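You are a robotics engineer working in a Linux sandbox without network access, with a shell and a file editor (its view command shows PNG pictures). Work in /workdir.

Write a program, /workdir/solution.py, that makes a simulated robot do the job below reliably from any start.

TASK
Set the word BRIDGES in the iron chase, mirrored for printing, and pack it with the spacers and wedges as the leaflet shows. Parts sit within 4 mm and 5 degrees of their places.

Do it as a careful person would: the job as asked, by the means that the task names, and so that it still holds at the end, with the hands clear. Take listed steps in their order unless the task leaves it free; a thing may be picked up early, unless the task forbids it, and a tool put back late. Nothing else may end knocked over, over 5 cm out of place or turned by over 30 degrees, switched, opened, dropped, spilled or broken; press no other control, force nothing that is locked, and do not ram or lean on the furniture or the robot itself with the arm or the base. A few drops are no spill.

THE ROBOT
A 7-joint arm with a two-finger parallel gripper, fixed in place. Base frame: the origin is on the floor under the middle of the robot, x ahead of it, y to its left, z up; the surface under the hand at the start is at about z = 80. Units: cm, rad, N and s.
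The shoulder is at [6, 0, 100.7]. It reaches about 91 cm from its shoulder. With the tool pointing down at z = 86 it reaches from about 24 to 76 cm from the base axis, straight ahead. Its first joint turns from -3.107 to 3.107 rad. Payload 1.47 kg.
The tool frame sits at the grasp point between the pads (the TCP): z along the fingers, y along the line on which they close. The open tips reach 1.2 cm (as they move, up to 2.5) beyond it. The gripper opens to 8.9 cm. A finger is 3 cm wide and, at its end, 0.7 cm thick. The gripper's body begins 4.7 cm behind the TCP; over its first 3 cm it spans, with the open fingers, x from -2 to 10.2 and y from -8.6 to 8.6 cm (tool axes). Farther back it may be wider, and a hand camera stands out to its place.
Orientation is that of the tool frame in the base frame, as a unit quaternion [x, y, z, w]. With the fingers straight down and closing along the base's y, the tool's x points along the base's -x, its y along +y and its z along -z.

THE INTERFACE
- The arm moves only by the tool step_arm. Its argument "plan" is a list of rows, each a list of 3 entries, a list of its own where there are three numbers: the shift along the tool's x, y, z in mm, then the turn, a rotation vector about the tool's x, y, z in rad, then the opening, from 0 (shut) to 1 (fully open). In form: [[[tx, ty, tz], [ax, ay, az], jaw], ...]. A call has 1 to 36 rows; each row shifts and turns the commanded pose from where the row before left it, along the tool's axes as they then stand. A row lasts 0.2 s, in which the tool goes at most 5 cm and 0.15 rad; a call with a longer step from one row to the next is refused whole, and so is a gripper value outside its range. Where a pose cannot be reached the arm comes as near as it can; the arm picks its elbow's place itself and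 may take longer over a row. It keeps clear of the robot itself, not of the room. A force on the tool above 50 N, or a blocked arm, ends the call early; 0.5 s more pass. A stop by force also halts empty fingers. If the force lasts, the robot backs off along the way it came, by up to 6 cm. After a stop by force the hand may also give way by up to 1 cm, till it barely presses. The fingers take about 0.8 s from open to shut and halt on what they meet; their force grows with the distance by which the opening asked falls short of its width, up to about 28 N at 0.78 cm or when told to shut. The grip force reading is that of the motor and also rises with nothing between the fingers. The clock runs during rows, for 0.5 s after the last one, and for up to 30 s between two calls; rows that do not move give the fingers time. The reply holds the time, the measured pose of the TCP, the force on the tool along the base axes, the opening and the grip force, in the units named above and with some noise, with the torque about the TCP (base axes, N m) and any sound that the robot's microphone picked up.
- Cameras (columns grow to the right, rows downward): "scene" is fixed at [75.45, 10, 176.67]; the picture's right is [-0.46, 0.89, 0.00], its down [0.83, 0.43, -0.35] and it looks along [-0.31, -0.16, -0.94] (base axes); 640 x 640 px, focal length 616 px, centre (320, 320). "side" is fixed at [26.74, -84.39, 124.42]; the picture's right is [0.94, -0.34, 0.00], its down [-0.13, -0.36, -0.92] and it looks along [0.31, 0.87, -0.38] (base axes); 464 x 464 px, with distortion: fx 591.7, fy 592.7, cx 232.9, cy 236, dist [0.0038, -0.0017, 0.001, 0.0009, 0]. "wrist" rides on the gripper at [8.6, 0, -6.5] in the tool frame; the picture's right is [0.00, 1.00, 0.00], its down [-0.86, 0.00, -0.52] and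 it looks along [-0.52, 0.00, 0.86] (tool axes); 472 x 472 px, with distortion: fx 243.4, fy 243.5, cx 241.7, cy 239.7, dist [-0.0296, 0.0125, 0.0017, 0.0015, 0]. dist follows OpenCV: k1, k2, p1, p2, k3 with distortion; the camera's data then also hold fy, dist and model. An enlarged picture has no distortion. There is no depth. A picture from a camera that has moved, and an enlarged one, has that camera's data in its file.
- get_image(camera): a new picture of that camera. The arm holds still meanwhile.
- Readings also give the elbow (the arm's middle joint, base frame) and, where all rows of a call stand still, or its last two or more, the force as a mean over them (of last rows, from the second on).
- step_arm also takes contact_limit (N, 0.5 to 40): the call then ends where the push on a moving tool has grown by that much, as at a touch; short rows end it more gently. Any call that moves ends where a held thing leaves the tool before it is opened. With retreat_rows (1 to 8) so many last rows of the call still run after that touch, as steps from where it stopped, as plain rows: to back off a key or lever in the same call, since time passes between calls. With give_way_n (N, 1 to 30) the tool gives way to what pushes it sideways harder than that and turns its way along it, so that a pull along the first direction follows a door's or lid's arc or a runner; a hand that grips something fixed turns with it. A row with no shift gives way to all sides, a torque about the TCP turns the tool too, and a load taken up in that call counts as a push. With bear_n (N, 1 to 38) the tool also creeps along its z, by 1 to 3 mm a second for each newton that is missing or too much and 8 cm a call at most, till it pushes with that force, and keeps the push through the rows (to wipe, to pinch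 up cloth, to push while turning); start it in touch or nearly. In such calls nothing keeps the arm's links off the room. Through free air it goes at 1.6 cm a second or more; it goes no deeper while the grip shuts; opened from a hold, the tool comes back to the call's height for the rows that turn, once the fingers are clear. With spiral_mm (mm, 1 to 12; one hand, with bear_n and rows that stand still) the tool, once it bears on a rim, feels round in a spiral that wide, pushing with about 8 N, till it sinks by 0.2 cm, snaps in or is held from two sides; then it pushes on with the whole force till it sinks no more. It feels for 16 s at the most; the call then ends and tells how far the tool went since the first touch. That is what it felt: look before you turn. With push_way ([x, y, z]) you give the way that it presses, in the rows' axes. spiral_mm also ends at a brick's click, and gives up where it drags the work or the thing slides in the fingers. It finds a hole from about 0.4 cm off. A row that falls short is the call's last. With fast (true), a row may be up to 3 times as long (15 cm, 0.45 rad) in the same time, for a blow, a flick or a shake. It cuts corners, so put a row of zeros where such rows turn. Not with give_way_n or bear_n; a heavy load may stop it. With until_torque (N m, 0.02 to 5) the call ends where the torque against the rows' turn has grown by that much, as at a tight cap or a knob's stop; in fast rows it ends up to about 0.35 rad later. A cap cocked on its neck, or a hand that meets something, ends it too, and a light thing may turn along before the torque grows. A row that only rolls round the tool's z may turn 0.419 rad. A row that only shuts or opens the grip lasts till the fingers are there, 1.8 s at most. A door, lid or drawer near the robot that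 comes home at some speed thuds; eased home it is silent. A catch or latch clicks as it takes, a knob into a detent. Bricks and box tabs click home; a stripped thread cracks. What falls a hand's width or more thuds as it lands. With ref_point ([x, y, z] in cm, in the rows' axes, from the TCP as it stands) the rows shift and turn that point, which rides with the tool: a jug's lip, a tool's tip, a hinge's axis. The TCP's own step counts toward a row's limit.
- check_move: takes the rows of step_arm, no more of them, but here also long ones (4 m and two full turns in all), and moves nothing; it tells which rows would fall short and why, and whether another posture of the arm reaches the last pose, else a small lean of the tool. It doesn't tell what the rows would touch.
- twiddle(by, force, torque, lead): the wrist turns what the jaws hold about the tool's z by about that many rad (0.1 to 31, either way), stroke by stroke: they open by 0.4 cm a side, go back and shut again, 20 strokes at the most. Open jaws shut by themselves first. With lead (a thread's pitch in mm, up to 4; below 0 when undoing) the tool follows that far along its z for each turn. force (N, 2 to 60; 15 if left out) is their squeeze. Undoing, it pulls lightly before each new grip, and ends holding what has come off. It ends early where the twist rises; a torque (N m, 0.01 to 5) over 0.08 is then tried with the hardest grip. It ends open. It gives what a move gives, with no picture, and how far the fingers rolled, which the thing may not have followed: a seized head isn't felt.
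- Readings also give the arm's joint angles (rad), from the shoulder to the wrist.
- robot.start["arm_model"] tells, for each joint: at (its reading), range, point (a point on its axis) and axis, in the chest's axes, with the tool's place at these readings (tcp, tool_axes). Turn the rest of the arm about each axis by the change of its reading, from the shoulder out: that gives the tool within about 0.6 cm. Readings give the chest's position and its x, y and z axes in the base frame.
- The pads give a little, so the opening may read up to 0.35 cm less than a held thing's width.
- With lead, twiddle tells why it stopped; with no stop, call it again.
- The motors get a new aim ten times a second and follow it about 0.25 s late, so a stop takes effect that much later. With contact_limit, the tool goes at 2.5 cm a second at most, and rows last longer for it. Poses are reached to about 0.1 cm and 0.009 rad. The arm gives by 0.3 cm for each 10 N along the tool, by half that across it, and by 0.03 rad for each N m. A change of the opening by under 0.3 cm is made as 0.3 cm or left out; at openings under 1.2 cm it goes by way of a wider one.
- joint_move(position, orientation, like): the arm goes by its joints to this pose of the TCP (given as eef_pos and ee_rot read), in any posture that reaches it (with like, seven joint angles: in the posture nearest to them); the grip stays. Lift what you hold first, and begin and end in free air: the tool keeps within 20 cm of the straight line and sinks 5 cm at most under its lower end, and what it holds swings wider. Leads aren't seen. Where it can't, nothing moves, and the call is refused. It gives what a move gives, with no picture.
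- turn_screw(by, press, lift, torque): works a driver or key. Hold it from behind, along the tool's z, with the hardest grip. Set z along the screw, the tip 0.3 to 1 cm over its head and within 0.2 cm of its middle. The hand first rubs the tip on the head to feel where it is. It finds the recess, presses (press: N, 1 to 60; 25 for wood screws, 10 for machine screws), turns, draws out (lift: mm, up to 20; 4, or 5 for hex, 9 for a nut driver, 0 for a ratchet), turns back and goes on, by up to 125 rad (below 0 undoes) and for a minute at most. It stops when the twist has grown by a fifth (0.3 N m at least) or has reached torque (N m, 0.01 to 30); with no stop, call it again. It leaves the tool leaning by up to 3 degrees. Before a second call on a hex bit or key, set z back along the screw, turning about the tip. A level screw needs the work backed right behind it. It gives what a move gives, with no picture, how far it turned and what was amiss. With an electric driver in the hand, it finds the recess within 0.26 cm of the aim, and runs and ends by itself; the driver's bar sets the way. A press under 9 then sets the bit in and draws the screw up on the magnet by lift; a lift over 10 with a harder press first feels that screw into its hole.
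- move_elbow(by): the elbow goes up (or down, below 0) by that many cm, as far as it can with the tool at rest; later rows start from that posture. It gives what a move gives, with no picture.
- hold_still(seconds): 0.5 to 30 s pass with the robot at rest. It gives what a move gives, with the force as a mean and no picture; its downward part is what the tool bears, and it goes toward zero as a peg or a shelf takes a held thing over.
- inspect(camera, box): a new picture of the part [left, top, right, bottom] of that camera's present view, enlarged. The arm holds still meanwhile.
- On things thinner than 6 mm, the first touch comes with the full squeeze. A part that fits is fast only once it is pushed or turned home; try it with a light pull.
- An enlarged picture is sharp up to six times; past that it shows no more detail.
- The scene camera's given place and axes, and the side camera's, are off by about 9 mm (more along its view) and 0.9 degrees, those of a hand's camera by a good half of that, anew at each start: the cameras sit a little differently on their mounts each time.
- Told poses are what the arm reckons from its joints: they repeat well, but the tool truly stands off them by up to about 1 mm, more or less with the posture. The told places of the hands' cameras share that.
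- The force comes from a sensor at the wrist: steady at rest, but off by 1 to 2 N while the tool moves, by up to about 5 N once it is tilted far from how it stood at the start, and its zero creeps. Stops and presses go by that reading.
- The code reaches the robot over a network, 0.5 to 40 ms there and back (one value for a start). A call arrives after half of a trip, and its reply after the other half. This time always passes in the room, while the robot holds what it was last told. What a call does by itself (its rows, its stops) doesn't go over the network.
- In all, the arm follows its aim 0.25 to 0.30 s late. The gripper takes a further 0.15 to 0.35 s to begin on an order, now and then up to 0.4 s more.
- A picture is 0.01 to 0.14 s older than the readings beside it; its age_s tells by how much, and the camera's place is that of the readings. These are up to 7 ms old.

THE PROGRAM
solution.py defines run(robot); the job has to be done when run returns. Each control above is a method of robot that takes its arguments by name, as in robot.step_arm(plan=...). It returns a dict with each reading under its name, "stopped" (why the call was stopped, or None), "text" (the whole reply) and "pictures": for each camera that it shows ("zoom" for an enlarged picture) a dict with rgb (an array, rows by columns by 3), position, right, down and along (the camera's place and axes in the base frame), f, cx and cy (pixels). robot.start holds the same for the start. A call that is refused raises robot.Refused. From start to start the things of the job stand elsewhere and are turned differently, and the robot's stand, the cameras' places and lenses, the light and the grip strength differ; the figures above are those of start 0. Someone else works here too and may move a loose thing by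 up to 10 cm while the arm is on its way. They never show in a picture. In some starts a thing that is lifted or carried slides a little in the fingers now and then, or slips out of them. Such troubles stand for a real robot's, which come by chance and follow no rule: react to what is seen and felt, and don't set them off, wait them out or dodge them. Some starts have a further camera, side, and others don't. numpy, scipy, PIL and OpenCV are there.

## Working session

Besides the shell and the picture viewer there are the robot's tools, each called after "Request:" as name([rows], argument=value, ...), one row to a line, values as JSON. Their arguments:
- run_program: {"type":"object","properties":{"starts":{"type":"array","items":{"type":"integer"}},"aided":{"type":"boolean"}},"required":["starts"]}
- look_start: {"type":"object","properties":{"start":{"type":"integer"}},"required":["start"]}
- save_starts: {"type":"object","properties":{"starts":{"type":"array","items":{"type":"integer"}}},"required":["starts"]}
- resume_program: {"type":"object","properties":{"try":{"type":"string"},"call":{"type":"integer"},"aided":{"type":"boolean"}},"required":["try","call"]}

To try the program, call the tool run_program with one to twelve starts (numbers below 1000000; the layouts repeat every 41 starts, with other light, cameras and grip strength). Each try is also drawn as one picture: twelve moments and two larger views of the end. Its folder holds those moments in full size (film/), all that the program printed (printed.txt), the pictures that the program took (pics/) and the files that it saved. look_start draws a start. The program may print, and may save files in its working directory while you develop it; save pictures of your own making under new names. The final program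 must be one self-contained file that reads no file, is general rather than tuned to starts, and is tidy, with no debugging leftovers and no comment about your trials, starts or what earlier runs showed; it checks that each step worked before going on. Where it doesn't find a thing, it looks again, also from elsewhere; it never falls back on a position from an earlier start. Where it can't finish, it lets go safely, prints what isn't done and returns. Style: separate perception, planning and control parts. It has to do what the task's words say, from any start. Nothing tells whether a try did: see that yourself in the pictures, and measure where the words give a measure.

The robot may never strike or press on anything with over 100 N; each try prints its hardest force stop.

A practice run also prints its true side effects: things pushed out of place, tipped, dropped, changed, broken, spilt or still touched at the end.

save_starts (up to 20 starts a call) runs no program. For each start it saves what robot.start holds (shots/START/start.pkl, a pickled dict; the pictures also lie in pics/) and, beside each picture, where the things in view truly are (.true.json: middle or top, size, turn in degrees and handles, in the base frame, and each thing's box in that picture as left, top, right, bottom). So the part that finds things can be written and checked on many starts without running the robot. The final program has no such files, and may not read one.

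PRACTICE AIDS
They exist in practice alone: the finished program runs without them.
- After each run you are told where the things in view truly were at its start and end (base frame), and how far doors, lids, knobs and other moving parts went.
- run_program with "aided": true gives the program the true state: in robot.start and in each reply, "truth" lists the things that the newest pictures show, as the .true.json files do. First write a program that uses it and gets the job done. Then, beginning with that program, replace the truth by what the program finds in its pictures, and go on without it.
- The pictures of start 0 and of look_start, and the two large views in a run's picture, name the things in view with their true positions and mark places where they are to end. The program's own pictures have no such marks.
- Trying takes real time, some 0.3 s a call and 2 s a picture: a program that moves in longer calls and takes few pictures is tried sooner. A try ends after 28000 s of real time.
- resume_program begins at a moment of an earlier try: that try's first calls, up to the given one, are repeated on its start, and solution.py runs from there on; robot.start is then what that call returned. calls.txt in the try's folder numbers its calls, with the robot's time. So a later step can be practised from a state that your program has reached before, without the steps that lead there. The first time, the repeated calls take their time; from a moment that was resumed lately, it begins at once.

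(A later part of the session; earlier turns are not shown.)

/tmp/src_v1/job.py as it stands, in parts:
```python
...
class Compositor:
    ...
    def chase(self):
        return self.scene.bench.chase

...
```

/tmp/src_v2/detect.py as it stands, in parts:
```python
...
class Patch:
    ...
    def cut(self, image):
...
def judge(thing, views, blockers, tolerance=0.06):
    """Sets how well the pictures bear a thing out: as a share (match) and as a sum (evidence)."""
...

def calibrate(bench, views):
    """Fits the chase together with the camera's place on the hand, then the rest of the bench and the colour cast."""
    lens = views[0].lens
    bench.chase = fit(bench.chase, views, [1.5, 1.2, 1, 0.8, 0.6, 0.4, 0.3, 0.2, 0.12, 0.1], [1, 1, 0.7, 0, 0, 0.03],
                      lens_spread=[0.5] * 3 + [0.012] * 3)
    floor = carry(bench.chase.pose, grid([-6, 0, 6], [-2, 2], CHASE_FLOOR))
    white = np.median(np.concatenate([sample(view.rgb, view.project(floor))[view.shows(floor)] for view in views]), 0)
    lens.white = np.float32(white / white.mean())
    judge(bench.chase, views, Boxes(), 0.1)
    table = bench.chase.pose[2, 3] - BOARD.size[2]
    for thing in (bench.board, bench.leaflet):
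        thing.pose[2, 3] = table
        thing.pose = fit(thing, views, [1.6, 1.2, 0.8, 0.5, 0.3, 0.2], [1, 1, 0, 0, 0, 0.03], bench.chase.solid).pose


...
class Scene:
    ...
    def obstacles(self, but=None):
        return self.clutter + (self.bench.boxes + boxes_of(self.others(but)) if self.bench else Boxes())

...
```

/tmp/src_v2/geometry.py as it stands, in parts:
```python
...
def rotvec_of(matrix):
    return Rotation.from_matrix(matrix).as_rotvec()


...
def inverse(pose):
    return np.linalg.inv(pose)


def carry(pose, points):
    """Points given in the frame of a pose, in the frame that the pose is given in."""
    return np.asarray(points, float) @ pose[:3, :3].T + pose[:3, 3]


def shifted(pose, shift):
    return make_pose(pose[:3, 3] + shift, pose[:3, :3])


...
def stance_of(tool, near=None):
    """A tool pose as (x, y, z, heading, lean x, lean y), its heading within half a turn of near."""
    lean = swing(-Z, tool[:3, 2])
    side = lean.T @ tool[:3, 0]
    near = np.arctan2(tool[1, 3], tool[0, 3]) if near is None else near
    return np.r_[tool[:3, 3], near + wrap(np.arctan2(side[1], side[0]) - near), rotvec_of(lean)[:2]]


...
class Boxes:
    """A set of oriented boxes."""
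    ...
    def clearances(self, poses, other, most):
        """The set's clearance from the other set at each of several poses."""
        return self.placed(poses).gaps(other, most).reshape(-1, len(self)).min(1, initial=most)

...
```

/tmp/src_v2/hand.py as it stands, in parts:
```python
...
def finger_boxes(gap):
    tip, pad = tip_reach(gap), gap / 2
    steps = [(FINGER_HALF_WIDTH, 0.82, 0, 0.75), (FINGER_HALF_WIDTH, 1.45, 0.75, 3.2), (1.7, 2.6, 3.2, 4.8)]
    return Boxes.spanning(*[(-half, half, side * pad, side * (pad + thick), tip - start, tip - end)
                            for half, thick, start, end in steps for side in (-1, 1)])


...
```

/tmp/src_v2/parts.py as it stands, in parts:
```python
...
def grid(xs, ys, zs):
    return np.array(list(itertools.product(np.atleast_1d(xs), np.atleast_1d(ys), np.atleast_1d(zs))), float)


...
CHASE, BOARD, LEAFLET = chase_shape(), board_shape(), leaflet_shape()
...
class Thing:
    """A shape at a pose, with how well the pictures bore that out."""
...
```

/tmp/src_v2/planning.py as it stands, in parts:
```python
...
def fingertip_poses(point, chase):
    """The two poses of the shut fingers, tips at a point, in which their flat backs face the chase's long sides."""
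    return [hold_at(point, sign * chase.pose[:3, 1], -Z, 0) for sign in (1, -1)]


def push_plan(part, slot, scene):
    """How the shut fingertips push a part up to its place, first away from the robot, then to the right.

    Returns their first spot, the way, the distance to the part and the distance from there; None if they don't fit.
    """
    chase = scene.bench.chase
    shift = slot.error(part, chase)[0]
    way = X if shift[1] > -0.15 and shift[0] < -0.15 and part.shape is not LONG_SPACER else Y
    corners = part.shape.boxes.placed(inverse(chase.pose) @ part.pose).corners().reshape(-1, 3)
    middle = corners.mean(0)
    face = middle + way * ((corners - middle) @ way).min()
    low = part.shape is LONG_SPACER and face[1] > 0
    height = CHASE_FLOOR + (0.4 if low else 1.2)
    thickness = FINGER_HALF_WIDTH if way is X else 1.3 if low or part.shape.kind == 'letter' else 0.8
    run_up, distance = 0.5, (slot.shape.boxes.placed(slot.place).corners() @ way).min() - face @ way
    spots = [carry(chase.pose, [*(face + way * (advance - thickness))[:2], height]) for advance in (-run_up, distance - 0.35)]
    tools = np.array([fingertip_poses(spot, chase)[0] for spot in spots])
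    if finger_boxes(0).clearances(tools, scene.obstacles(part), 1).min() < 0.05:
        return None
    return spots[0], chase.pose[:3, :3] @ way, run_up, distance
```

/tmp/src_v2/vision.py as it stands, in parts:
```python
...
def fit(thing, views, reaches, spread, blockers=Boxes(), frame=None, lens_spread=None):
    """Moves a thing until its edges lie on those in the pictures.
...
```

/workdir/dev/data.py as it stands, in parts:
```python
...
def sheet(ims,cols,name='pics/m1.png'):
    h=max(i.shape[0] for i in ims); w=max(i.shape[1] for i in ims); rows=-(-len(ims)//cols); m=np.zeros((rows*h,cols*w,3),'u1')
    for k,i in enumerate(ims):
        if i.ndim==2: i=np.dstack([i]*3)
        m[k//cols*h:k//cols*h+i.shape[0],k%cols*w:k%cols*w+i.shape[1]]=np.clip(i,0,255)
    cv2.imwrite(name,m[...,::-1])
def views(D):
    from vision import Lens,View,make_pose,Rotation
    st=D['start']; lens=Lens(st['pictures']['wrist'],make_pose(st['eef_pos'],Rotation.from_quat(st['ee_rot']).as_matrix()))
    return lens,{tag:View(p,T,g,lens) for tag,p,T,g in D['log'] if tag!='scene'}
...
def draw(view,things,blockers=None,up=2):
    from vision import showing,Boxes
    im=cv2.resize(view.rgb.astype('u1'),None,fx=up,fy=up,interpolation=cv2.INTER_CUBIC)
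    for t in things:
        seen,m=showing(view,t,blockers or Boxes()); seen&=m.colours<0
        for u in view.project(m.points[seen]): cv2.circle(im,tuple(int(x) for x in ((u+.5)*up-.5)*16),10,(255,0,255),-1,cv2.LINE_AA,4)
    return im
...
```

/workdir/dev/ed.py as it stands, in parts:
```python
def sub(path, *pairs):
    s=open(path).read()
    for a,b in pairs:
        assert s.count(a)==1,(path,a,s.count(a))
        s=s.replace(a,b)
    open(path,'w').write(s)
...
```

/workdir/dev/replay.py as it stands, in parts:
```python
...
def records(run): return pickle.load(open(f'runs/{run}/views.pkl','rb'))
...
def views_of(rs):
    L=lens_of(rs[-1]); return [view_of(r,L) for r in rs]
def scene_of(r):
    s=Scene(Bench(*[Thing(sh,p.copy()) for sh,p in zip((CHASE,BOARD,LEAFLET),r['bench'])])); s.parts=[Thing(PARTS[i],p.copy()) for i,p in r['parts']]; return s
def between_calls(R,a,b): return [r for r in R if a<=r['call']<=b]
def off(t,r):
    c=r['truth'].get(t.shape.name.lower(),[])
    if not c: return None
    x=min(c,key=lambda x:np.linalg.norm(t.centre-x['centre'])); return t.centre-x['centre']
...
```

```bash
cd /workdir && cat src/job.py; cat build.py; ls dev; cat dev/trace.py dev/chaos.py dev/ctx.sh
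```

```text
from control import *
# ======================================================================================
# The job
# ======================================================================================

TRIES = 16      # for each slot


class Compositor:
    """Sets the parts one after another and checks each."""

    def __init__(self, robot):
        self.arm, self.scene, self.slots = Arm(robot), Scene(), layout()
        self.mover = Mover(self.arm, self.scene)
        self.scout = Scout(self.mover)
        self.handler = Handler(self.mover, self.scout)
        self.nudges = 0     # since a part was last set in

    def open_slots(self):
        """The slots that are not filled as they should be, in their order, each with its part or None."""
        if not self.scene.bench:
            return dict.fromkeys(self.slots)
        return {slot: part for slot, part in assign(self.slots, self.scene).items()
                if part is None or not slot.is_filled_by(part, self.scene.bench.chase)}

    def work(self):
        self.mover.get_ready()
        self.scout.find_bench()
        self.scout.survey_all()
        tries = dict.fromkeys(self.slots, 0)
        while self.open_slots() and max(tries.values()) < TRIES:
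            slot, part = next(iter(self.open_slots().items()))
            tries[slot] += 1
            try:
                if self.arm.wound_up:
                    self.mover.unwind()
                self.advance(slot, part)
            except Setback as setback:
                self.recover(setback)

    def advance(self, slot, part):
        """Takes the next step towards filling a slot."""
        scene, handler = self.scene, self.handler
        if part is None:
            return self.scout.survey_all()
        views = self.examine(part)
        if part.shape is not slot.shape or slot.is_filled_by(part, scene.bench.chase):
            return
        strays = [other for other in later_parts(slot, self.slots, scene) if scene.in_chase(other, 1.5)]
        if self.nudges < 3 and slot.is_near(part, scene.bench.chase) and handler.snug(part, slot):
            self.nudges += 1
        elif strays:
            return self.set_aside(strays[-1], self.examine(strays[-1]), slot)
        elif handler.pick(part, setting_grips(part, slot, scene), views):
            handler.set_in(slot)
            handler.snug(part, slot)
            self.nudges = 0
        else:
            return self.set_aside(part, views, slot)
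        self.scout.check_forme(self.slots)

    def examine(self, part):
        return self.scout.examine(part, [slot.shape for slot in self.open_slots()])

    def set_aside(self, part, views, slot):
        """Puts a part on a free spot, upright if it can be; failing that, makes room round it."""
        scene, handler = self.scene, self.handler
        if handler.pick(part, rolling_grips(part, scene), views):
            return handler.roll_over()
        if handler.pick(part, staging_grips(part, scene), views):
            return handler.put_down()
        for other in hindrances(part, later_parts(slot, self.slots, scene), scene):
            if handler.pick(other, staging_grips(other, scene), views):
                return handler.put_down()
        handler.drag(part)

    def recover(self, setback):
        """Frees the hand after a setback and looks again for the thing that is in doubt."""
        print(f'Looking again: {setback}.')
        doubted, chase = setback.doubted, self.scene.bench.chase
        try:
            self.handler.free_hand()
            if doubted is None:
                self.mover.unwind()
            elif doubted is not chase:
                self.scout.search_round(doubted.centre)
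            if doubted and self.scene.in_chase(doubted, 8):
                self.scout.check_forme(self.slots)
        except Setback as second:
            print(f'That failed too: {second}.')

    def withdraw(self):
        """Puts down what is still held and takes the hand clear."""
        try:
            if self.mover.part:
                self.handler.free_hand()
            self.mover.travel(np.array([42, 0, TABLE + 28, self.arm.aim[3], 0, 0]))
        except Setback as setback:
            print(f'While withdrawing, {setback}.')


def run(robot):
    compositor = Compositor(robot)
    try:
        compositor.work()
    except Exception as trouble:
        print(f'Giving up: {trouble}.')
    compositor.withdraw()
    undone = ', '.join(slot.name for slot in compositor.open_slots())
    print(f'Not in place: {undone}.' if undone else 'BRIDGES is set and packed.')
"""usage: build.py module... (files in src/ or paths) -> solution.py"""
import sys,re,os
mods='head geometry hand parts vision detect planning arm control job'.split()+[f'dev/{m}.py' for m in sys.argv[1:]]
out=[]
for m in mods:
    s=open(m if os.path.exists(m) and m.endswith('.py') else f'src/{m}.py').read()
    s=re.sub(r'^from \w+ import \*\n','',s,flags=re.M)
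    out.append(s.strip('\n'))
open('solution.py','w').write('\n\n\n'.join(out)+'\n')
import py_compile; py_compile.compile('solution.py',cfile='/tmp/x.pyc',doraise=True); print(len(open('solution.py').readlines()),'lines')
import dis,builtins,types,tempfile
os.chdir(tempfile.mkdtemp()); code=compile('\n\n\n'.join(out),'solution.py','exec'); G={'__name__':'solution'}; sys.modules['solution']=types.ModuleType('solution'); exec(code,G)
def names(c):
    yield from (i.argval for i in dis.get_instructions(c) if i.opname=='LOAD_GLOBAL')
    for k in c.co_consts:
        if isinstance(k,types.CodeType): yield from names(k)
print('undefined:',{n for n in names(code) if n not in G and not hasattr(builtins,n)})
base0.py
cal0.py
cal1.py
cal2.py
chaos.py
ctx.sh
data.py
e1.py
e2.py
e3.py
e4.py
e5.py
ed.py
ext.py
fake.py
glyphmasks.pkl
mont.py
mounts.pkl
replay.py
scenes.pkl
scenes.py
t1.py
t10.py
t2.py
t3.py
t4.py
t5.py
t6.py
t7.py
t8.py
t9.py
tools_truth.py
trace.py
v1.py
from job import *
import pickle, time, traceback
np.set_printoptions(precision=2, suppress=True, linewidth=220)
_L = open('trace.txt', 'w'); _S = dict(depth=0, truth={}, calls=0, t=0, views=[], comp=None)
def _log(*a): print(f"{_S['calls']:4d} {_S['t']:5.0f} " + ' ' * _S['depth'] + ' '.join(str(x) for x in a), file=_L, flush=True)
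def _nm(t): return t.shape.name if isinstance(t, Thing) else getattr(t, 'name', '')
def _true(t):
    c = [x for x in _S['truth'].get(t.shape.name.lower(), [])]
    if not c: return ''
    x = min(c, key=lambda x: np.linalg.norm(t.centre - x['centre'])); return f" true-off {t.centre - x['centre']} yaw {x.get('yaw')} tilt {x.get('tilt')}"
def _th(t): return f"{t.shape.name} {t.centre} yaw {np.degrees(yaw_of(t.pose)):.0f} tilt {np.degrees(tilt_of(t.pose)):.0f} m{t.match:.2f}/{t.evidence:.0f}" + _true(t)
class _Robot:
    def __init__(s, r): s.r = r; s.start = r.start; s.Refused = r.Refused
    def __getattr__(s, n):
        def f(**k):
            r = getattr(s.r, n)(**k); _S['calls'] += 1; _S['t'] = r.get('t', _S['t'])
            T = {}
            for x in r.get('truth', []):
                if 'centre' in x: T.setdefault(x['name'].replace(' block', '').replace('iron ', ''), []).append(x)
            _S['truth'].update(T)
            if n == 'step_arm' and (r['stopped'] or 'contact_limit' in k or 'bear_n' in k):
                _log(f"> {len(k['plan'])}r lim {k.get('contact_limit')} at {r['eef_pos']} F {r['force']} gap {r['finger_gap']}", str(r['stopped'] or '')[:110])
            if 'joint angles' in r: _S['q'] = np.round(r['joint angles'], 1)
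            if n == 'joint_move': _log('joint_move', _S['q'])
            if n == 'check_move' and r.get('would fall short'): _log('> short', str(r['would fall short'])[:160])
            return r
        return f
def _wrap(cls, name, after=None):
    old = getattr(cls, name)
    def f(self, *a, **k):
        _log(name, *[_nm(x) for x in a if _nm(x)]); _S['depth'] += 1; t0 = time.process_time()
        try:
            r = old(self, *a, **k)
            if after: after(self, r, *a)
            return r
        except Setback as e: (getattr(e, 'seen', 0) or _log('SETBACK', e)); e.seen = 1; raise
        finally: _S['depth'] -= 1
    setattr(cls, name, f)
def _parts(s, *a):
    for p in s.scene.parts: _log(_th(p))
    _log('clutter', s.scene.clutter.centres[:, :2].round(0).tolist()[:12], len(s.scene.clutter))
def _forme(s, *a):
    c = _S['comp']; o = []
    for sl, p in assign(c.slots, c.scene).items():
        if p and c.scene.in_chase(p, 1):
            e = sl.error(p, c.scene.bench.chase); ok = sl.is_filled_by(p, c.scene.bench.chase)
            o.append(f"{sl.name.replace('letter ', '')} {e[0][0]:.2f},{e[0][1]:.2f}" + (f",z{e[0][2]:.2f}" if abs(e[0][2]) > .1 else '') + (f" {np.degrees(e[1]).round(0)}" if np.linalg.norm(e[1]) > .025 else '') + (f' m{p.match:.2f}' if p.match < .65 else '') + ('' if ok else ' NOT'))
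    _log('FORME', ' | '.join(o))
_wrap(Scout, 'find_bench', lambda s, r: [_log(_th(t)) for t in vars(s.scene.bench).values()] if r else 0)
_wrap(Scout, 'survey', _parts); _wrap(Scout, 'examine', lambda s, r, p, *a: _log(_th(p), len(r), 'views')); _wrap(Scout, 'check_forme', _forme)
_wrap(Handler, 'pick', lambda s, r, p, *a: _log(r and f"gap {s.arm.gap} open {s.mover.grip.opening:.1f} stance {s.arm.aim} q {_S['q']}"))
for _n in 'advance recover set_aside'.split(): _wrap(Compositor, _n)
for _n in 'set_in put_down snug roll_over drag'.split(): _wrap(Handler, _n)
_work = Compositor.work
def _w(s):
    try: _work(s)
    except Exception: _log(traceback.format_exc()); raise
Compositor.work = _w
_fit_held = fit_held
def fit_held(part, view, gap):
    r = _fit_held(part, view, gap); d = inverse(view.tool) @ r.pose @ inverse(part.pose) @ view.tool
    _log('held', view.tool[:3, :3].T @ (r.centre - part.centre), np.degrees(rotvec_of(d[:3, :3])).round(1), _th(r)); return r
_refit = Scene.refit_chase
def _rf(s, *v):
    b = s.bench.chase.pose.copy(); r = _refit(s, *v); c = s.bench.chase
    _log('chase', r, (c.pose - b)[:2, 3], f'{np.degrees(yaw_of(c.pose) - yaw_of(b)):.1f} m{c.match:.2f}'); return r
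Scene.refit_chase = _rf
_snap = Scout.snap
def _sn(s, point, radius):
    old = s.arm.picture; got = []
    s.arm.picture = lambda *a: got.append(old(*a)) or got[0]
    v = _snap(s, point, radius); del s.arm.picture
    p = dict(got[0]); p['rgb'] = cv2.imencode('.jpg', p['rgb'], [1, 97, cv2.IMWRITE_JPEG_SAMPLING_FACTOR, cv2.IMWRITE_JPEG_SAMPLING_FACTOR_444])[1]
    sc = s.scene; b = sc.bench
    _S['views'].append(dict(call=_S['calls'], pic=p, tool=s.arm.tool.copy(), gap=s.arm.gap, mount=s.lens.mount.copy(), told=s.lens.told, white=s.lens.white,
        parts=[(PARTS.index(t.shape), t.pose.copy()) for t in sc.parts], bench=b and [t.pose.copy() for t in vars(b).values()], truth=dict(_S['truth']), radius=radius))
    return v
Scout.snap = _sn
_init = Compositor.__init__
def _in(s, r): _init(s, r); _S['comp'] = s
Compositor.__init__ = _in
_run = run
def run(robot):
    try: _run(_Robot(robot))
    except Exception: _log(traceback.format_exc()); print(traceback.format_exc()[-700:])
    print('calls', _S['calls'], 't', _S['t'], 'cpu', round(time.process_time()))
    pickle.dump(_S['views'], open('views.pkl', 'wb'))
from job import *
# practice only: lets parts fall out of the fingers on the way, to exercise the recovery
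import zlib
_C = dict(left=4, rng=None, last=None)
_follow = Mover.follow
def _chaos(s, way, **how):
    if _C['rng'] is None: _C['rng'] = np.random.default_rng(zlib.crc32(s.arm.robot.start['pictures']['wrist']['rgb'].tobytes()))
    rng = _C['rng']
    if s.part and how.get('step') == 3.0 and _C['left'] and rng.random() < {'letter': .17, 'spacer': .4, 'wedge': .45}[s.part.shape.kind] * (.3 if s.part.shape is _C['last'] else 1):
        _C['left'] -= 1; _C['last'] = s.part.shape; arm = s.arm
        st = arm.spread(way, 3.0, .14); n = int(rng.integers(1, len(st) + 1)); st = st[max(0, 0):n][:34]
        rows = arm.rows(st); k = max(len(rows) - 2, 0)
        for r in rows[k:]: r[2] = min((s.grip.width + .8) / WIDEST_GAP, 1)
        arm.read(arm.robot.step_arm(plan=rows + [[[0, 0, 0], [0, 0, 0], rows[-1][2]]] * 2)); arm.aim = st[-1]
        _log('CHAOS drop', s.part.shape.name, arm.aim); print('chaos', s.part.shape.name)
        arm.follow([arm.aim + [0, 0, 2.5, 0, 0, 0]]) if setattr(arm, 'opening', s.grip.width + .8) is None else 0
        arm.set_gap(0)
        return _follow(s, [arm.aim])
    return _follow(s, way, **how)
Mover.follow = _chaos
#!/bin/bash
# ctx.sh run from to : trace lines between call numbers
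awk -v a=$2 -v b=$3 '$1>=a && $1<=b' runs/$1/trace.txt | grep -v -E '^ *[0-9]+ +[0-9]+ +(letter .|long|short) .*m0\.[6-9].* tilt 0$|clutter' | sed -E 's/stopped in row ([0-9]+): the force on the tool changed.*/STOP \1/; s/ +/ /g' | cut -c1-${4:-170}
```

```bash
cd /workdir && ls runs/ | tail -20; ls runs/015_start3 | head; head -c 3000 runs/015_start3/trace.txt; cat dev/replay.py dev/data.py | head -120
```

```text
010_start4
010_start9
011_start17
012_start17
013_start0
013_start13
013_start17
013_start2
014_start1
014_start3
014_start4
014_start5
014_start8
014_start9
015_start1
015_start3
015_start4
015_start5
015_start8
015_start9
calls.txt
film
film.png
pics
printed.txt
solution.py
trace.txt
views.pkl
   4     8 joint_move [-0.  -0.4  0.   1.9  0.   1.7 -0. ]
   4     8 find_bench
  37    47 survey
 101    87  long wedge [ 58.11 -18.47  83.58] yaw 90 tilt 0 m0.79/16 true-off [0.61 0.63 0.18] yaw -90.0 tilt 0
 101    87  short wedge [58.1  -5.97 83.56] yaw 90 tilt 1 m0.68/8 true-off [0.6  0.63 0.16] yaw -90.0 tilt 0
 101    87  long spacer [ 57.   -33.46  82.51] yaw 7 tilt 1 m0.73/21 true-off [0.6  0.64 0.21] yaw -173.0 tilt 0
 101    87  long spacer [ 71.17 -37.16  82.49] yaw 90 tilt 2 m0.72/14 true-off [0.57 0.64 0.19] yaw -90.0 tilt 0
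 101    87  short spacer [ 55.41 -43.46  82.61] yaw -6 tilt 1 m0.71/7 true-off [0.61 0.64 0.31] yaw 174.0 tilt 0
 101    87  letter D [62.9  24.6  81.42] yaw -34 tilt 0 m0.71/22 true-off [0.6  0.6  0.12] yaw -34.0 tilt 0
 101    87  letter B [57.71 14.61 82.81] yaw -115 tilt 1 m0.74/22 true-off [0.61 0.61 0.11] yaw -115.0 tilt 0
 101    87  letter G [60.2   3.54 82.8 ] yaw -87 tilt 0 m0.76/21 true-off [0.6  0.64 0.1 ] yaw -87.0 tilt 0
 101    87  letter R [78.5  11.18 81.37] yaw -11 tilt 1 m0.71/20 true-off [0.6  0.58 0.17] yaw -10.0 tilt 0
 101    87  letter S [ 62.76 -44.43  82.99] yaw 85 tilt 1 m0.75/19 true-off [0.56 0.67 0.29] yaw -95.0 tilt 0
 101    87  letter E [63.6  18.12 82.82] yaw -179 tilt 1 m0.69/18 true-off [0.6  0.62 0.12] yaw -179.0 tilt 0
 101    87  letter I [67.68  6.51 82.86] yaw 155 tilt 1 m0.73/16 true-off [0.58 0.61 0.16] yaw -25.0 tilt 0
 101    87  clutter [[84.0, 26.0], [84.0, 28.0]] 2
 101    87 advance far spacer long spacer
 101    87  examine long spacer
 107   117   long spacer [ 71.2  -37.08  82.5 ] yaw 90 tilt 0 m0.76/21 true-off [0.6  0.72 0.2 ] yaw -90.0 tilt 0 2 views
 107   117  pick long spacer
 107   117   False
 107   117  set_aside long spacer far spacer
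 107   117   pick long spacer
 107   117    False
 107   117   pick long spacer
 113   128    > 13r lim 4 at [71.21, -35.05, 85.2] F [-0.2, 0.0, -0.2] gap 2.48 
 115   130    gap 1.31 open 2.5 stance [ 71.2  -35.05  88.15  -1.57  -0.65  -0.  ] q [ 0.1  1.1 -0.9  1.1  0.2  0.9  1.2]
 115   130   put_down
 116   130    held [-0.  0.  0.] [ 0. -0. -0.] long spacer [ 71.19 -37.05  85.47] yaw 90 tilt 0 m0.02/-5 true-off [-0.01  0.65  0.17] yaw -91.0 tilt 0
 119   137    > 9r lim 4 at [50.19, -15.57, 84.34] F [-0.1, -0.1, -0.2] gap 1.31 
 120   140    > 20r lim 2 at [50.19, -15.7, 83.74] F [0.2, 0.1, 0.1] gap 1.31 stopped in row 13: the force on the tool changed by as much as was asked; the commanded pose now lies on the r
 126   152 joint_move [-0.  -0.4  0.   1.9 -0.   1.7 -0. ]
 126   152 advance far spacer long spacer
 126   152  examine long spacer
 132   159   long spacer [ 50.76 -17.8   81.08] yaw 89 tilt 0 m0.78/19 true-off [0.56 0.6  0.28] yaw -91.0 tilt 0 2 views
 132   159  pick long spacer
 136   164   SETBACK the long spacer is no longer there
 136   164 recover
 137   166  survey
 164   186   long wedge [ 56.89 -18.44  83.63] yaw 90 tilt 0 m0.50/10 true-off [-0.61  0.66  0.23] yaw -90.0 tilt 0
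 164   186   short"""Replay helpers: views.pkl of a traced run -> View objects, scenes, truths"""
from data import *
from planning import *
def records(run): return pickle.load(open(f'runs/{run}/views.pkl','rb'))
def lens_of(r):
    L=Lens.__new__(Lens); L.told=r['told']; L.mount=r['mount'].copy(); L.white=r['white']; L.focal=243.4; L.centre=np.array([241.7,239.7]); L.size=np.array([472,472]); return L
def view_of(r,lens=None):
    p=dict(r['pic']); p['rgb']=cv2.imdecode(p['rgb'],1); v=View(p,r['tool'],r['gap'],lens or lens_of(r)); v.call=r['call']; return v
def views_of(rs):
    L=lens_of(rs[-1]); return [view_of(r,L) for r in rs]
def scene_of(r):
    s=Scene(Bench(*[Thing(sh,p.copy()) for sh,p in zip((CHASE,BOARD,LEAFLET),r['bench'])])); s.parts=[Thing(PARTS[i],p.copy()) for i,p in r['parts']]; return s
def between_calls(R,a,b): return [r for r in R if a<=r['call']<=b]
def off(t,r):
    c=r['truth'].get(t.shape.name.lower(),[])
    if not c: return None
    x=min(c,key=lambda x:np.linalg.norm(t.centre-x['centre'])); return t.centre-x['centre']
def named(s,n): return [p for p in s.parts if p.shape.name==n]
import pickle,glob,sys,time
sys.path.insert(0,'src'); sys.path.insert(0,'dev')
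import numpy as np, cv2
np.set_printoptions(precision=2,suppress=True,linewidth=200)
RUNS={int(f.split('start')[1].split('/')[0]):f for f in sorted(glob.glob('runs/0*/survey.pkl'))}
def load(s): return pickle.load(open(RUNS[s],'rb'))
def sheet(ims,cols,name='pics/m1.png'):
    h=max(i.shape[0] for i in ims); w=max(i.shape[1] for i in ims); rows=-(-len(ims)//cols); m=np.zeros((rows*h,cols*w,3),'u1')
    for k,i in enumerate(ims):
        if i.ndim==2: i=np.dstack([i]*3)
        m[k//cols*h:k//cols*h+i.shape[0],k%cols*w:k%cols*w+i.shape[1]]=np.clip(i,0,255)
    cv2.imwrite(name,m[...,::-1])
def views(D):
    from vision import Lens,View,make_pose,Rotation
    st=D['start']; lens=Lens(st['pictures']['wrist'],make_pose(st['eef_pos'],Rotation.from_quat(st['ee_rot']).as_matrix()))
    return lens,{tag:View(p,T,g,lens) for tag,p,T,g in D['log'] if tag!='scene'}
def true_thing(t):
    import parts as P
    n=t['name']; S={s.name.lower():s for s in P.LETTERS+[P.LONG_SPACER,P.SHORT_SPACER,P.LONG_WEDGE,P.SHORT_WEDGE]}
    S.update({'iron chase':P.CHASE,'typesetting board':P.BOARD})
    s=S.get(n.replace(' block',''))
    if n=='printing forme leaflet': return P.Thing(P.LEAFLET,P.make_pose([t['centre'][0]-9.65,t['centre'][1],80],P.spin(P.Z*np.radians(t['yaw']))))
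    if s is None: return None
    T=P.Thing(s,P.make_pose([*t['centre'][:2],t['foot_top_z'][0]],P.spin(P.Z*np.radians(t['yaw'])))); T.t=t; return T
def truths(D): return [x for l in D['truth'].values() for x in map(true_thing,l) if x]
def draw(view,things,blockers=None,up=2):
    from vision import showing,Boxes
    im=cv2.resize(view.rgb.astype('u1'),None,fx=up,fy=up,interpolation=cv2.INTER_CUBIC)
    for t in things:
        seen,m=showing(view,t,blockers or Boxes()); seen&=m.colours<0
        for u in view.project(m.points[seen]): cv2.circle(im,tuple(int(x) for x in ((u+.5)*up-.5)*16),10,(255,0,255),-1,cv2.LINE_AA,4)
    return im
def cut(view,im,P,half,n=200,up=2):
    u=(view.project(np.array(P))+.5)*up; w=half*view.scale(np.array(P))*up
    M=np.array([[n/2/w,0,n/2-u[0]*n/2/w],[0,n/2/w,n/2-u[1]*n/2/w]]); return cv2.warpAffine(im,M,(n,n),flags=cv2.INTER_LINEAR)
```

```bash
cd /workdir && cat > dev/u1.py <<'E'
from replay import *
R=records('015_start3')
rs=between_calls(R,0,37)
for r in rs: print(r['call'], stance_of(r['tool']), r['radius'])
V=views_of(between_calls(R,0,40))
print((inverse(R[0]['told'])@V[0].lens.mount)[:3,3], rotvec_of((inverse(R[0]['told'])@V[0].lens.mount)[:3,:3]))
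s=scene_of(R[12]); print(s.bench.chase.centre, R[12]['truth'].get('chase'))
sheet([cv2.resize(draw(v,list(vars(s.bench).values()),up=1),(420,420)) for v in V[:len(rs)]],4)
E
python3 dev/u1.py
```

```text
7 [ 51.26 -22.17 113.61   0.     0.    -0.25] inf
10 [ 51.24  -0.17 113.67   0.     0.    -0.25] inf
13 [ 51.24  21.83 113.69   0.     0.    -0.25] inf
16 [ 63.53 -19.68 104.57   1.62   0.24  -0.19] 13.5
19 [ 65.34 -13.17  97.37   1.61  -0.24  -0.17] 13.5
22 [ 65.49 -22.72  93.9    1.62   0.48  -0.18] 13.5
25 [ 55.35 -13.4   92.37   0.     0.    -0.71] 13.5
28 [ 60.03 -13.48  96.53   0.    -0.    -0.3 ] 13.5
31 [66.27 -3.65 93.77 -1.6  -0.5  -0.09] 13.5
34 [ 64.99 -13.26  97.38  -1.61   0.25  -0.17] 13.5
37 [ 65.25  -6.51 104.8   -1.6   -0.25  -0.09] 13.5
[ 0.04 -0.68  0.68] [-0.    0.01 -0.  ]
[ 67.89 -13.49  82.39] [{'name': 'iron chase', 'centre': [67.3, -14.1, 82.1], 'size': [22.4, 10.7, 1.3], 'yaw': -90.0, 'tilt': 0, 'foot_top_z': [81.5, 82.8]}]
```

View /workdir/pics/m1.png

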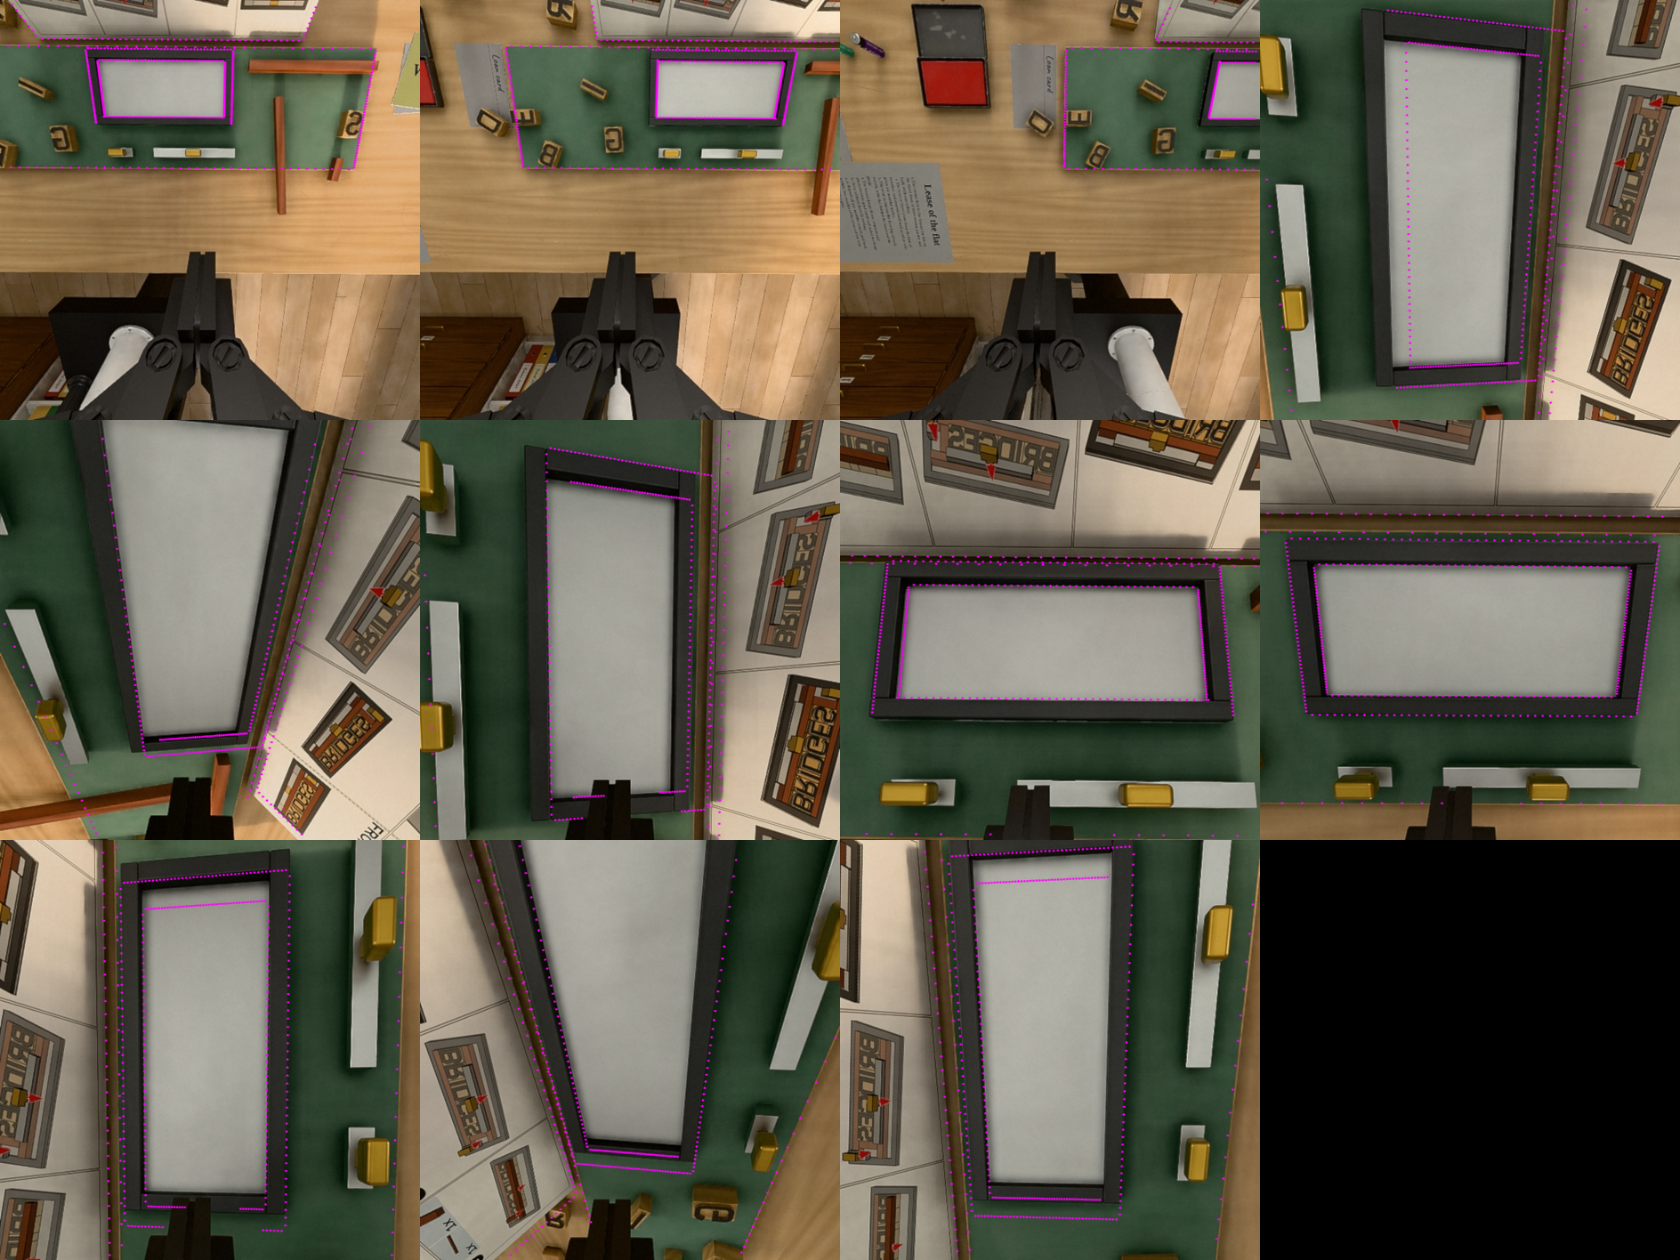

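```bash
cd /workdir && cat dev/ed.py; ls runs/*/views.pkl; cat > dev/u2.py <<'E'
from replay import *
import glob
def cal(chase, views, centre):
    lens, tried = views[0].lens, []
    steps = np.arange(-2, 3) * 0.6
    for shift in grid(steps, steps, 0):
        lens.mount = shifted(centre, shift)
        start = Thing(CHASE, shifted(chase.pose, views[0].tool[:3, :3] @ shift * [1,1,0]))
        fitted = fit(start, views, [1, 0.7, 0.5, 0.3, 0.2], [1, 1, 0.7, 0, 0, 0.03], lens_spread=[0.5] * 3 + [0.012] * 3)
        tried.append((judge(fitted, views, Boxes(), 0.1), lens.mount))
    return tried
for f in sorted(glob.glob('runs/01[35]*/views.pkl'))[:10]:
    run=f.split('/')[1]; R=records(run); rs=[r for r in R if r['radius'] in (np.inf,13.5)]; n=max(i for i,r in enumerate(R[:20]) if r['radius']==13.5)+1
    rs=R[:n]; V=views_of(rs); L=V[0].lens; chase=scene_of(rs[-1]).bench.chase
    t=time.time(); T=cal(chase,V,L.told); t=time.time()-t
    ms=np.array([x[0].match for x in T]); b=T[ms.argmax()]
    print(run,n,f'{t:.0f}s',np.sort(ms)[::-1],(inverse(L.told)@b[1])[:3,3],off(b[0],R[n+3]))
E
python3 dev/u2.py
```

```text
def sub(path, *pairs):
    s=open(path).read()
    for a,b in pairs:
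        assert s.count(a)==1,(path,a,s.count(a))
        s=s.replace(a,b)
    open(path,'w').write(s)
def cut(path,start,end,new):
    s=open(path).read(); i=s.index(start); j=s.index(end,i) if end else len(s); open(path,'w').write(s[:i]+new+s[j:])
runs/011_start17/views.pkl
runs/012_start17/views.pkl
runs/013_start0/views.pkl
runs/013_start13/views.pkl
runs/013_start17/views.pkl
runs/013_start2/views.pkl
runs/015_start1/views.pkl
runs/015_start3/views.pkl
runs/015_start4/views.pkl
runs/015_start5/views.pkl
runs/015_start8/views.pkl
runs/015_start9/views.pkl
013_start0 11 7s [0.88 0.88 0.88 0.88 0.88 0.88 0.72 0.65 0.64 0.63 0.63 0.62 0.62 0.62 0.62 0.62 0.62 0.62 0.56 0.55 0.54 0.53 0.52 0.51 0.5 ] [ 0.37 -0.12 -0.42] [-0.08 -0.    0.17]
013_start13 11 6s [0.91 0.91 0.91 0.91 0.91 0.68 0.68 0.67 0.67 0.67 0.67 0.67 0.67 0.66 0.66 0.66 0.66 0.65 0.65 0.64 0.63 0.61 0.59 0.59 0.55] [-0.29  0.27 -0.24] [0.04 0.01 0.04]
013_start17 11 6s [0.9  0.9  0.9  0.9  0.9  0.66 0.66 0.65 0.65 0.65 0.65 0.65 0.65 0.65 0.63 0.63 0.62 0.61 0.57 0.57 0.54 0.54 0.51 0.5  0.48] [0.48 0.19 0.01] [0.   0.02 0.09]
013_start2 11 6s [0.88 0.88 0.88 0.88 0.76 0.64 0.6  0.6  0.6  0.6  0.6  0.6  0.6  0.59 0.51 0.51 0.5  0.5  0.49 0.49 0.49 0.48 0.48 0.43 0.42] [ 0.08 -0.94 -0.09] [0.01 0.08 0.04]
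015_start1 11 6s [0.91 0.91 0.91 0.91 0.91 0.91 0.66 0.65 0.65 0.65 0.65 0.65 0.65 0.65 0.65 0.65 0.64 0.64 0.62 0.58 0.57 0.55 0.54 0.54 0.53] [-0.45 -0.14 -0.95] [-0.04  0.06  0.16]
015_start3 11 6s [0.91 0.91 0.91 0.91 0.64 0.64 0.64 0.63 0.63 0.61 0.6  0.6  0.6  0.6  0.55 0.55 0.55 0.54 0.53 0.53 0.52 0.51 0.5  0.5  0.44] [ 0.73 -0.17  1.  ] [-0.    0.05  0.08]
015_start4 11 7s [0.9  0.9  0.9  0.9  0.9  0.9  0.67 0.67 0.67 0.66 0.66 0.65 0.65 0.64 0.64 0.64 0.64 0.64 0.63 0.63 0.63 0.63 0.57 0.55 0.54] [-0.22 -0.25  0.3 ] [-0.02  0.07  0.05]
015_start5 11 6s [0.89 0.89 0.89 0.89 0.65 0.65 0.64 0.64 0.64 0.63 0.63 0.63 0.63 0.63 0.61 0.61 0.61 0.61 0.61 0.6  0.6  0.57 0.56 0.54 0.53] [-0.17  0.22 -0.65] [-0.05  0.01  0.04]
015_start8 11 6s [0.88 0.88 0.88 0.88 0.88 0.88 0.64 0.64 0.63 0.61 0.61 0.61 0.61 0.61 0.61 0.59 0.59 0.59 0.59 0.54 0.53 0.49 0.48 0.48 0.48] [ 0.04 -0.46 -0.01] [-0.02  0.06  0.04]
015_start9 11 6s [0.87 0.87 0.87 0.87 0.87 0.86 0.64 0.63 0.63 0.6  0.6  0.6  0.6  0.6  0.6  0.6  0.6  0.59 0.59 0.56 0.56 0.52 0.52 0.51 0.49] [ 0.06 -0.29 -0.64] [-0.03  0.06  0.07]
```

```bash
cd /workdir && python3 - <<'E'
import sys; sys.path.insert(0,'dev')
from ed import *
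cut('src/detect.py','def calibrate(','    floor = carry(bench.chase.pose','''def fit_mount(chase, views):
    """Fits the chase together with the camera's place on the hand.  Its parallel edges call for several starts."""
    lens, steps, best = views[0].lens, np.arange(-3, 4) * 0.55, (Thing(CHASE, chase.pose, 0), views[0].lens.told)
    spreads = {'spread': [1, 1, 0.7, 0, 0, 0.03], 'lens_spread': [0.5] * 3 + [0.012] * 3}
    for shift in sorted(grid(steps, steps, [-0.9, 0, 0.9]), key=np.linalg.norm):
        lens.mount = shifted(lens.told, shift)
        start = Thing(CHASE, shifted(chase.pose, views[0].tool[:3, :3] @ shift))
        fitted = judge(fit(start, views, [1, 0.7, 0.5, 0.3, 0.2], **spreads), views, Boxes(), 0.1)
        best = max(best, (fitted, lens.mount), key=lambda pair: pair[0].match)
        if fitted.match > 0.84:
            break
    chase, lens.mount = best
    return fit(chase, views, [0.3, 0.2, 0.12, 0.1], **spreads)


def calibrate(bench, views):
    """Fits the chase, the camera's place on the hand and its colour cast, then the rest of the bench."""
    lens, bench.chase = views[0].lens, fit_mount(bench.chase, views)
''')
sub('src/planning.py',('''    spots = [carry(chase.pose, [*(face + way * (advance - thickness))[:2], height]) for advance in (-run_up, distance - 0.35)]
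    tools = np.array([fingertip_poses(spot, chase)[0] for spot in spots])
    if finger_boxes(0).clearances(tools, scene.obstacles(part), 1).min() < 0.05:
        return None
    return spots[0], chase.pose[:3, :3] @ way, run_up, distance
''','''    for aside in (0, 0.5, 1.05, -0.5, -1.05):
        spots = face * [1, 1, 0] + height * Z + aside * np.cross(Z, way) - thickness * way
        spots = carry(chase.pose, spots + np.outer([-run_up, distance - 0.35], way))
        tools = np.array([fingertip_poses(spot, chase)[0] for spot in spots])
        if finger_boxes(0).clearances(tools, scene.obstacles(part), 1).min() > 0.05:
            return spots[0], chase.pose[:3, :3] @ way, run_up, distance
    return None
'''))
E
grep -n -E 'CHAOS|SETBACK|roll_over|drag|FORME' runs/015_start9/trace.txt | cut -c1-200 | head -40
```

```text
23: 117   140   CHAOS drop long spacer [ 64.88 -12.08  88.51  -1.57   0.02   0.  ]
24: 120   143   SETBACK the long spacer slipped out
41: 145   171   FORME 
62: 185   229   FORME far spacer -0.03,0.04
70: 201   255   CHAOS drop letter B [53.3  17.11 90.89 -0.71 -0.    0.  ]
71: 204   258   SETBACK the letter B slipped out
89: 238   289   FORME far spacer 0.01,0.03 | short spacer -0.29,2.71 [ 0. -0. 90.] NOT
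101: 253   309   drag short spacer
102: 253   309    SETBACK the short spacer cannot be taken
120: 278   332   FORME far spacer -0.03,0.03 | short spacer -0.30,2.70 [ -0.   0. -90.] NOT
131: 290   346   drag short spacer
132: 290   346    SETBACK the short spacer cannot be taken
150: 315   368   FORME far spacer -0.03,0.04 | short spacer -0.30,2.71 [ -0.   0. -90.] NOT
161: 327   382   drag short spacer
162: 327   382    SETBACK the short spacer cannot be taken
180: 352   404   FORME far spacer -0.03,0.05 | short spacer -0.31,2.71 [  0.  -0. -90.] NOT
191: 364   418   drag short spacer
192: 364   418    SETBACK the short spacer cannot be taken
210: 389   441   FORME far spacer -0.04,0.04 | short spacer -0.32,2.71 [-0. -0. 90.] NOT
222: 404   459   drag short spacer
223: 404   459    SETBACK the short spacer cannot be taken
241: 429   482   FORME far spacer -0.04,0.05 | short spacer -0.31,2.71 [ -0.   0. -90.] NOT
252: 441   495   drag short spacer
253: 441   495    SETBACK the short spacer cannot be taken
271: 466   518   FORME far spacer -0.04,0.05 | short spacer -0.32,2.72 [  0.  -0. -90.] NOT
282: 478   531   drag short spacer
283: 478   531    SETBACK the short spacer cannot be taken
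301: 503   554   FORME far spacer -0.04,0.04 | short spacer -0.32,2.71 [-0. -0. 90.] NOT
312: 515   567   drag short spacer
313: 515   567    SETBACK the short spacer cannot be taken
331: 540   590   FORME far spacer -0.05,0.07 | short spacer -0.36,2.72 [ -0.  -0. -90.] NOT
343: 555   608   drag short spacer
344: 555   608    SETBACK the short spacer cannot be taken
362: 580   631   FORME far spacer -0.03,0.03 | short spacer -0.30,2.71 [  0.  -0. -90.] NOT
373: 592   645   drag short spacer
374: 592   645    SETBACK the short spacer cannot be taken
392: 617   668   FORME far spacer -0.04,0.04 | short spacer -0.30,2.70 [ -0.   0. -90.] NOT
403: 629   682   drag short spacer
404: 629   682    SETBACK the short spacer cannot be taken
422: 654   705   FORME far spacer -0.05,0.04 | short spacer -0.33,2.71 [-0. -0. 90.] NOT
```

```bash
cd /workdir && sed -n 1,104p runs/015_start9/trace.txt | cut -c1-190 | grep -v -E 'letter [RIDGES] |wedge'
```

```text
   4    10 joint_move [-0.  -0.4  0.   1.9 -0.   1.7  0. ]
   4    10 find_bench
  37    49 survey
 101    89  long spacer [ 60.88 -22.73  82.37] yaw 90 tilt 1 m0.86/19 true-off [-0.02  0.07  0.07] yaw -90.0 tilt 0
 101    89  long spacer [ 65.62 -22.71  82.42] yaw 90 tilt 3 m0.76/14 true-off [0.02 0.09 0.12] yaw -90.0 tilt 0
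 101    89  letter B [50.28 25.94 82.72] yaw 93 tilt 1 m0.78/23 true-off [-0.02  0.04  0.02] yaw 93.0 tilt 0
 101    89  clutter [[78.0, 40.0], [78.0, 42.0]] 2
 101    89 advance far spacer long spacer
 101    89  examine long spacer
 107   125   long spacer [ 65.6  -22.75  82.28] yaw 90 tilt 0 m0.92/23 true-off [-0.    0.05 -0.02] yaw -90.0 tilt 0 2 views
 107   125  pick long spacer
 113   135   > 13r lim 4 at [65.66, -22.76, 84.92] F [0.0, -0.9, 0.1] gap 2.48 
 115   138   gap 1.3 open 2.5 stance [ 65.63 -22.75  87.89  -1.57  -0.     0.  ] q [-0.5  0.7  0.2  1.4 -0.2  1.1  1.3]
 115   138  set_in far spacer
 117   140   CHAOS drop long spacer [ 64.88 -12.08  88.51  -1.57   0.02   0.  ]
 120   143   SETBACK the long spacer slipped out
 120   143 recover
 121   144  survey
 139   157   long spacer [ 60.9  -22.76  82.28] yaw 90 tilt 0 m0.88/19 true-off [-0.    0.04 -0.02] yaw -90.0 tilt 0
 139   157   letter B [50.28 25.94 82.72] yaw 93 tilt 1 m0.78/23 true-off [-0.02  0.04  0.02] yaw 93.0 tilt 0
 139   157   long spacer [ 65.12 -14.74  83.16] yaw 90 tilt 6 m0.88/18 true-off [ 0.02 -0.04 -0.04] yaw -90.0 tilt 5
 139   157   clutter [[78.0, 40.0], [78.0, 42.0]] 2
 139   157  check_forme
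 145   171   chase True [-0.01 -0.02] -0.1 m0.83
 145   171   FORME 
 145   171 advance far spacer long spacer
 145   171  examine long spacer
 151   177   long spacer [ 65.09 -14.71  83.19] yaw 90 tilt 5 m0.93/25 true-off [-0.01 -0.01 -0.01] yaw -90.0 tilt 5 2 views
 151   177  pick long spacer
 157   190   > 14r lim 4 at [65.09, -15.02, 85.82] F [0.3, -1.0, 0.1] gap 2.48 
 159   193   gap 1.33 open 2.5 stance [ 65.08 -14.96  88.8    1.57   0.09  -0.  ] q [-1.   0.8  1.   1.5 -0.6  1.2 -1.5]
 159   193  set_in far spacer
 162   196   held [ 0.01 -0.   -0.01] [ 0.   0.1 -0. ] long spacer [63.99  1.41 86.19] yaw -90 tilt 3 m0.63/5 true-off [-0.01  0.01 -0.01] yaw -90.0 tilt 3
 162   196   chase True [-0.05  0.04] 0.0 m0.80
 164   199   > 10r lim 2.5 at [63.91, 1.19, 86.25] F [-0.4, -1.8, -0.4] gap 1.3 
 165   202   > 15r lim 1.3 at [63.93, 0.68, 86.21] F [0.1, -0.3, -0.4] gap 1.3 stopped in row 12: the force on the tool changed by as much as was asked; the commanded pose now lies on the r
 167   205   > 7r lim 3 at [63.87, 0.82, 85.79] F [0.4, 0.1, -0.1] gap 1.3 
 168   206   > 4r lim 2 at [63.85, 0.91, 85.77] F [0.2, -1.0, 0.1] gap 1.3 
 169   209   > 18r lim 2 at [63.91, 0.91, 85.35] F [0.0, -1.4, 0.8] gap 1.3 stopped in row 10: the force on the tool changed by as much as was asked; the commanded pose now lies on the r
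 172   212  snug long spacer far spacer
 176   217   > 9r lim 3 at [61.47, 0.99, 84.73] F [0.3, -1.0, 0.2] gap 0.0 
 177   219   > 9r lim 3.2 at [63.19, 0.97, 84.72] F [0.1, -1.4, -0.1] gap 0.0 
 178   222   > 17r lim 1.2 at [63.77, 0.99, 84.75] F [0.0, -1.6, 0.5] gap 0.0 stopped in row 12: the force on the tool changed by as much as was asked; the commanded pose now lies on the r
 179   224  check_forme
 185   229   chase True [0.03 0.01] 0.1 m0.88
 185   229   FORME far spacer -0.03,0.04
 185   229 advance letter B letter B
 185   229  examine letter B
 191   235   letter B [50.25 25.97 82.69] yaw 93 tilt 0 m0.83/29 true-off [-0.05  0.07 -0.01] yaw 93.0 tilt 0 2 views
 191   235  pick letter B
 197   249   > 13r lim 4 at [50.24, 25.54, 85.08] F [0.2, -0.9, 0.3] gap 4.64 
 199   252   gap 4.0 open 4.6 stance [50.28 25.5  88.08 -1.52 -0.    0.  ] q [-1.5 -0.6  1.9  2.   0.7  1.1  1.6]
 199   252  set_in letter B
 201   255   CHAOS drop letter B [53.3  17.11 90.89 -0.71 -0.    0.  ]
 204   258   SETBACK the letter B slipped out
 204   258 recover
 205   260  survey
 232   279   long spacer [ 60.86 -22.75  82.3 ] yaw 90 tilt 0 m0.83/16 true-off [-0.04  0.05  0.  ] yaw -90.0 tilt 0
 232   279   long spacer [65.76  1.01 82.67] yaw -90 tilt 0 m0.92/27 true-off [-0.04  0.01 -0.03] yaw -90.0 tilt 0
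 232   279   letter B [54.69 16.   82.7 ] yaw -137 tilt 0 m0.80/24 true-off [-0.01 -0.   -0.  ] yaw -137.0 tilt 0
 232   279   short spacer [65.25  8.85 85.  ] yaw 90 tilt 7 m0.49/5 true-off [17.55 42.25  4.4 ] yaw -95.0 tilt 90
 232   279   clutter [[78.0, 40.0], [78.0, 42.0]] 2
 232   279  check_forme
 238   289   chase True [ 0.07 -0.01] -0.0 m0.81
 238   289   FORME far spacer 0.01,0.03 | short spacer -0.29,2.71 [ 0. -0. 90.] NOT
 241   295 joint_move [ 0.  -0.4 -0.   1.9  0.   1.7  0. ]
 241   295 advance letter B letter B
 241   295  examine letter B
 247   301   letter B [54.66 16.   82.68] yaw -137 tilt 0 m0.85/28 true-off [-0.04  0.   -0.02] yaw -137.0 tilt 0 2 views
 247   301  examine short spacer
 253   309   short spacer [65.77  8.92 82.67] yaw 90 tilt 0 m0.77/9 true-off [18.07 42.32  2.07] yaw -95.0 tilt 90 2 views
 253   309  set_aside short spacer letter B
 253   309   pick short spacer
 253   309    False
 253   309   pick short spacer
 253   309    False
 253   309   drag short spacer
 253   309    SETBACK the short spacer cannot be taken
 253   309 recover
 254   313  survey
```

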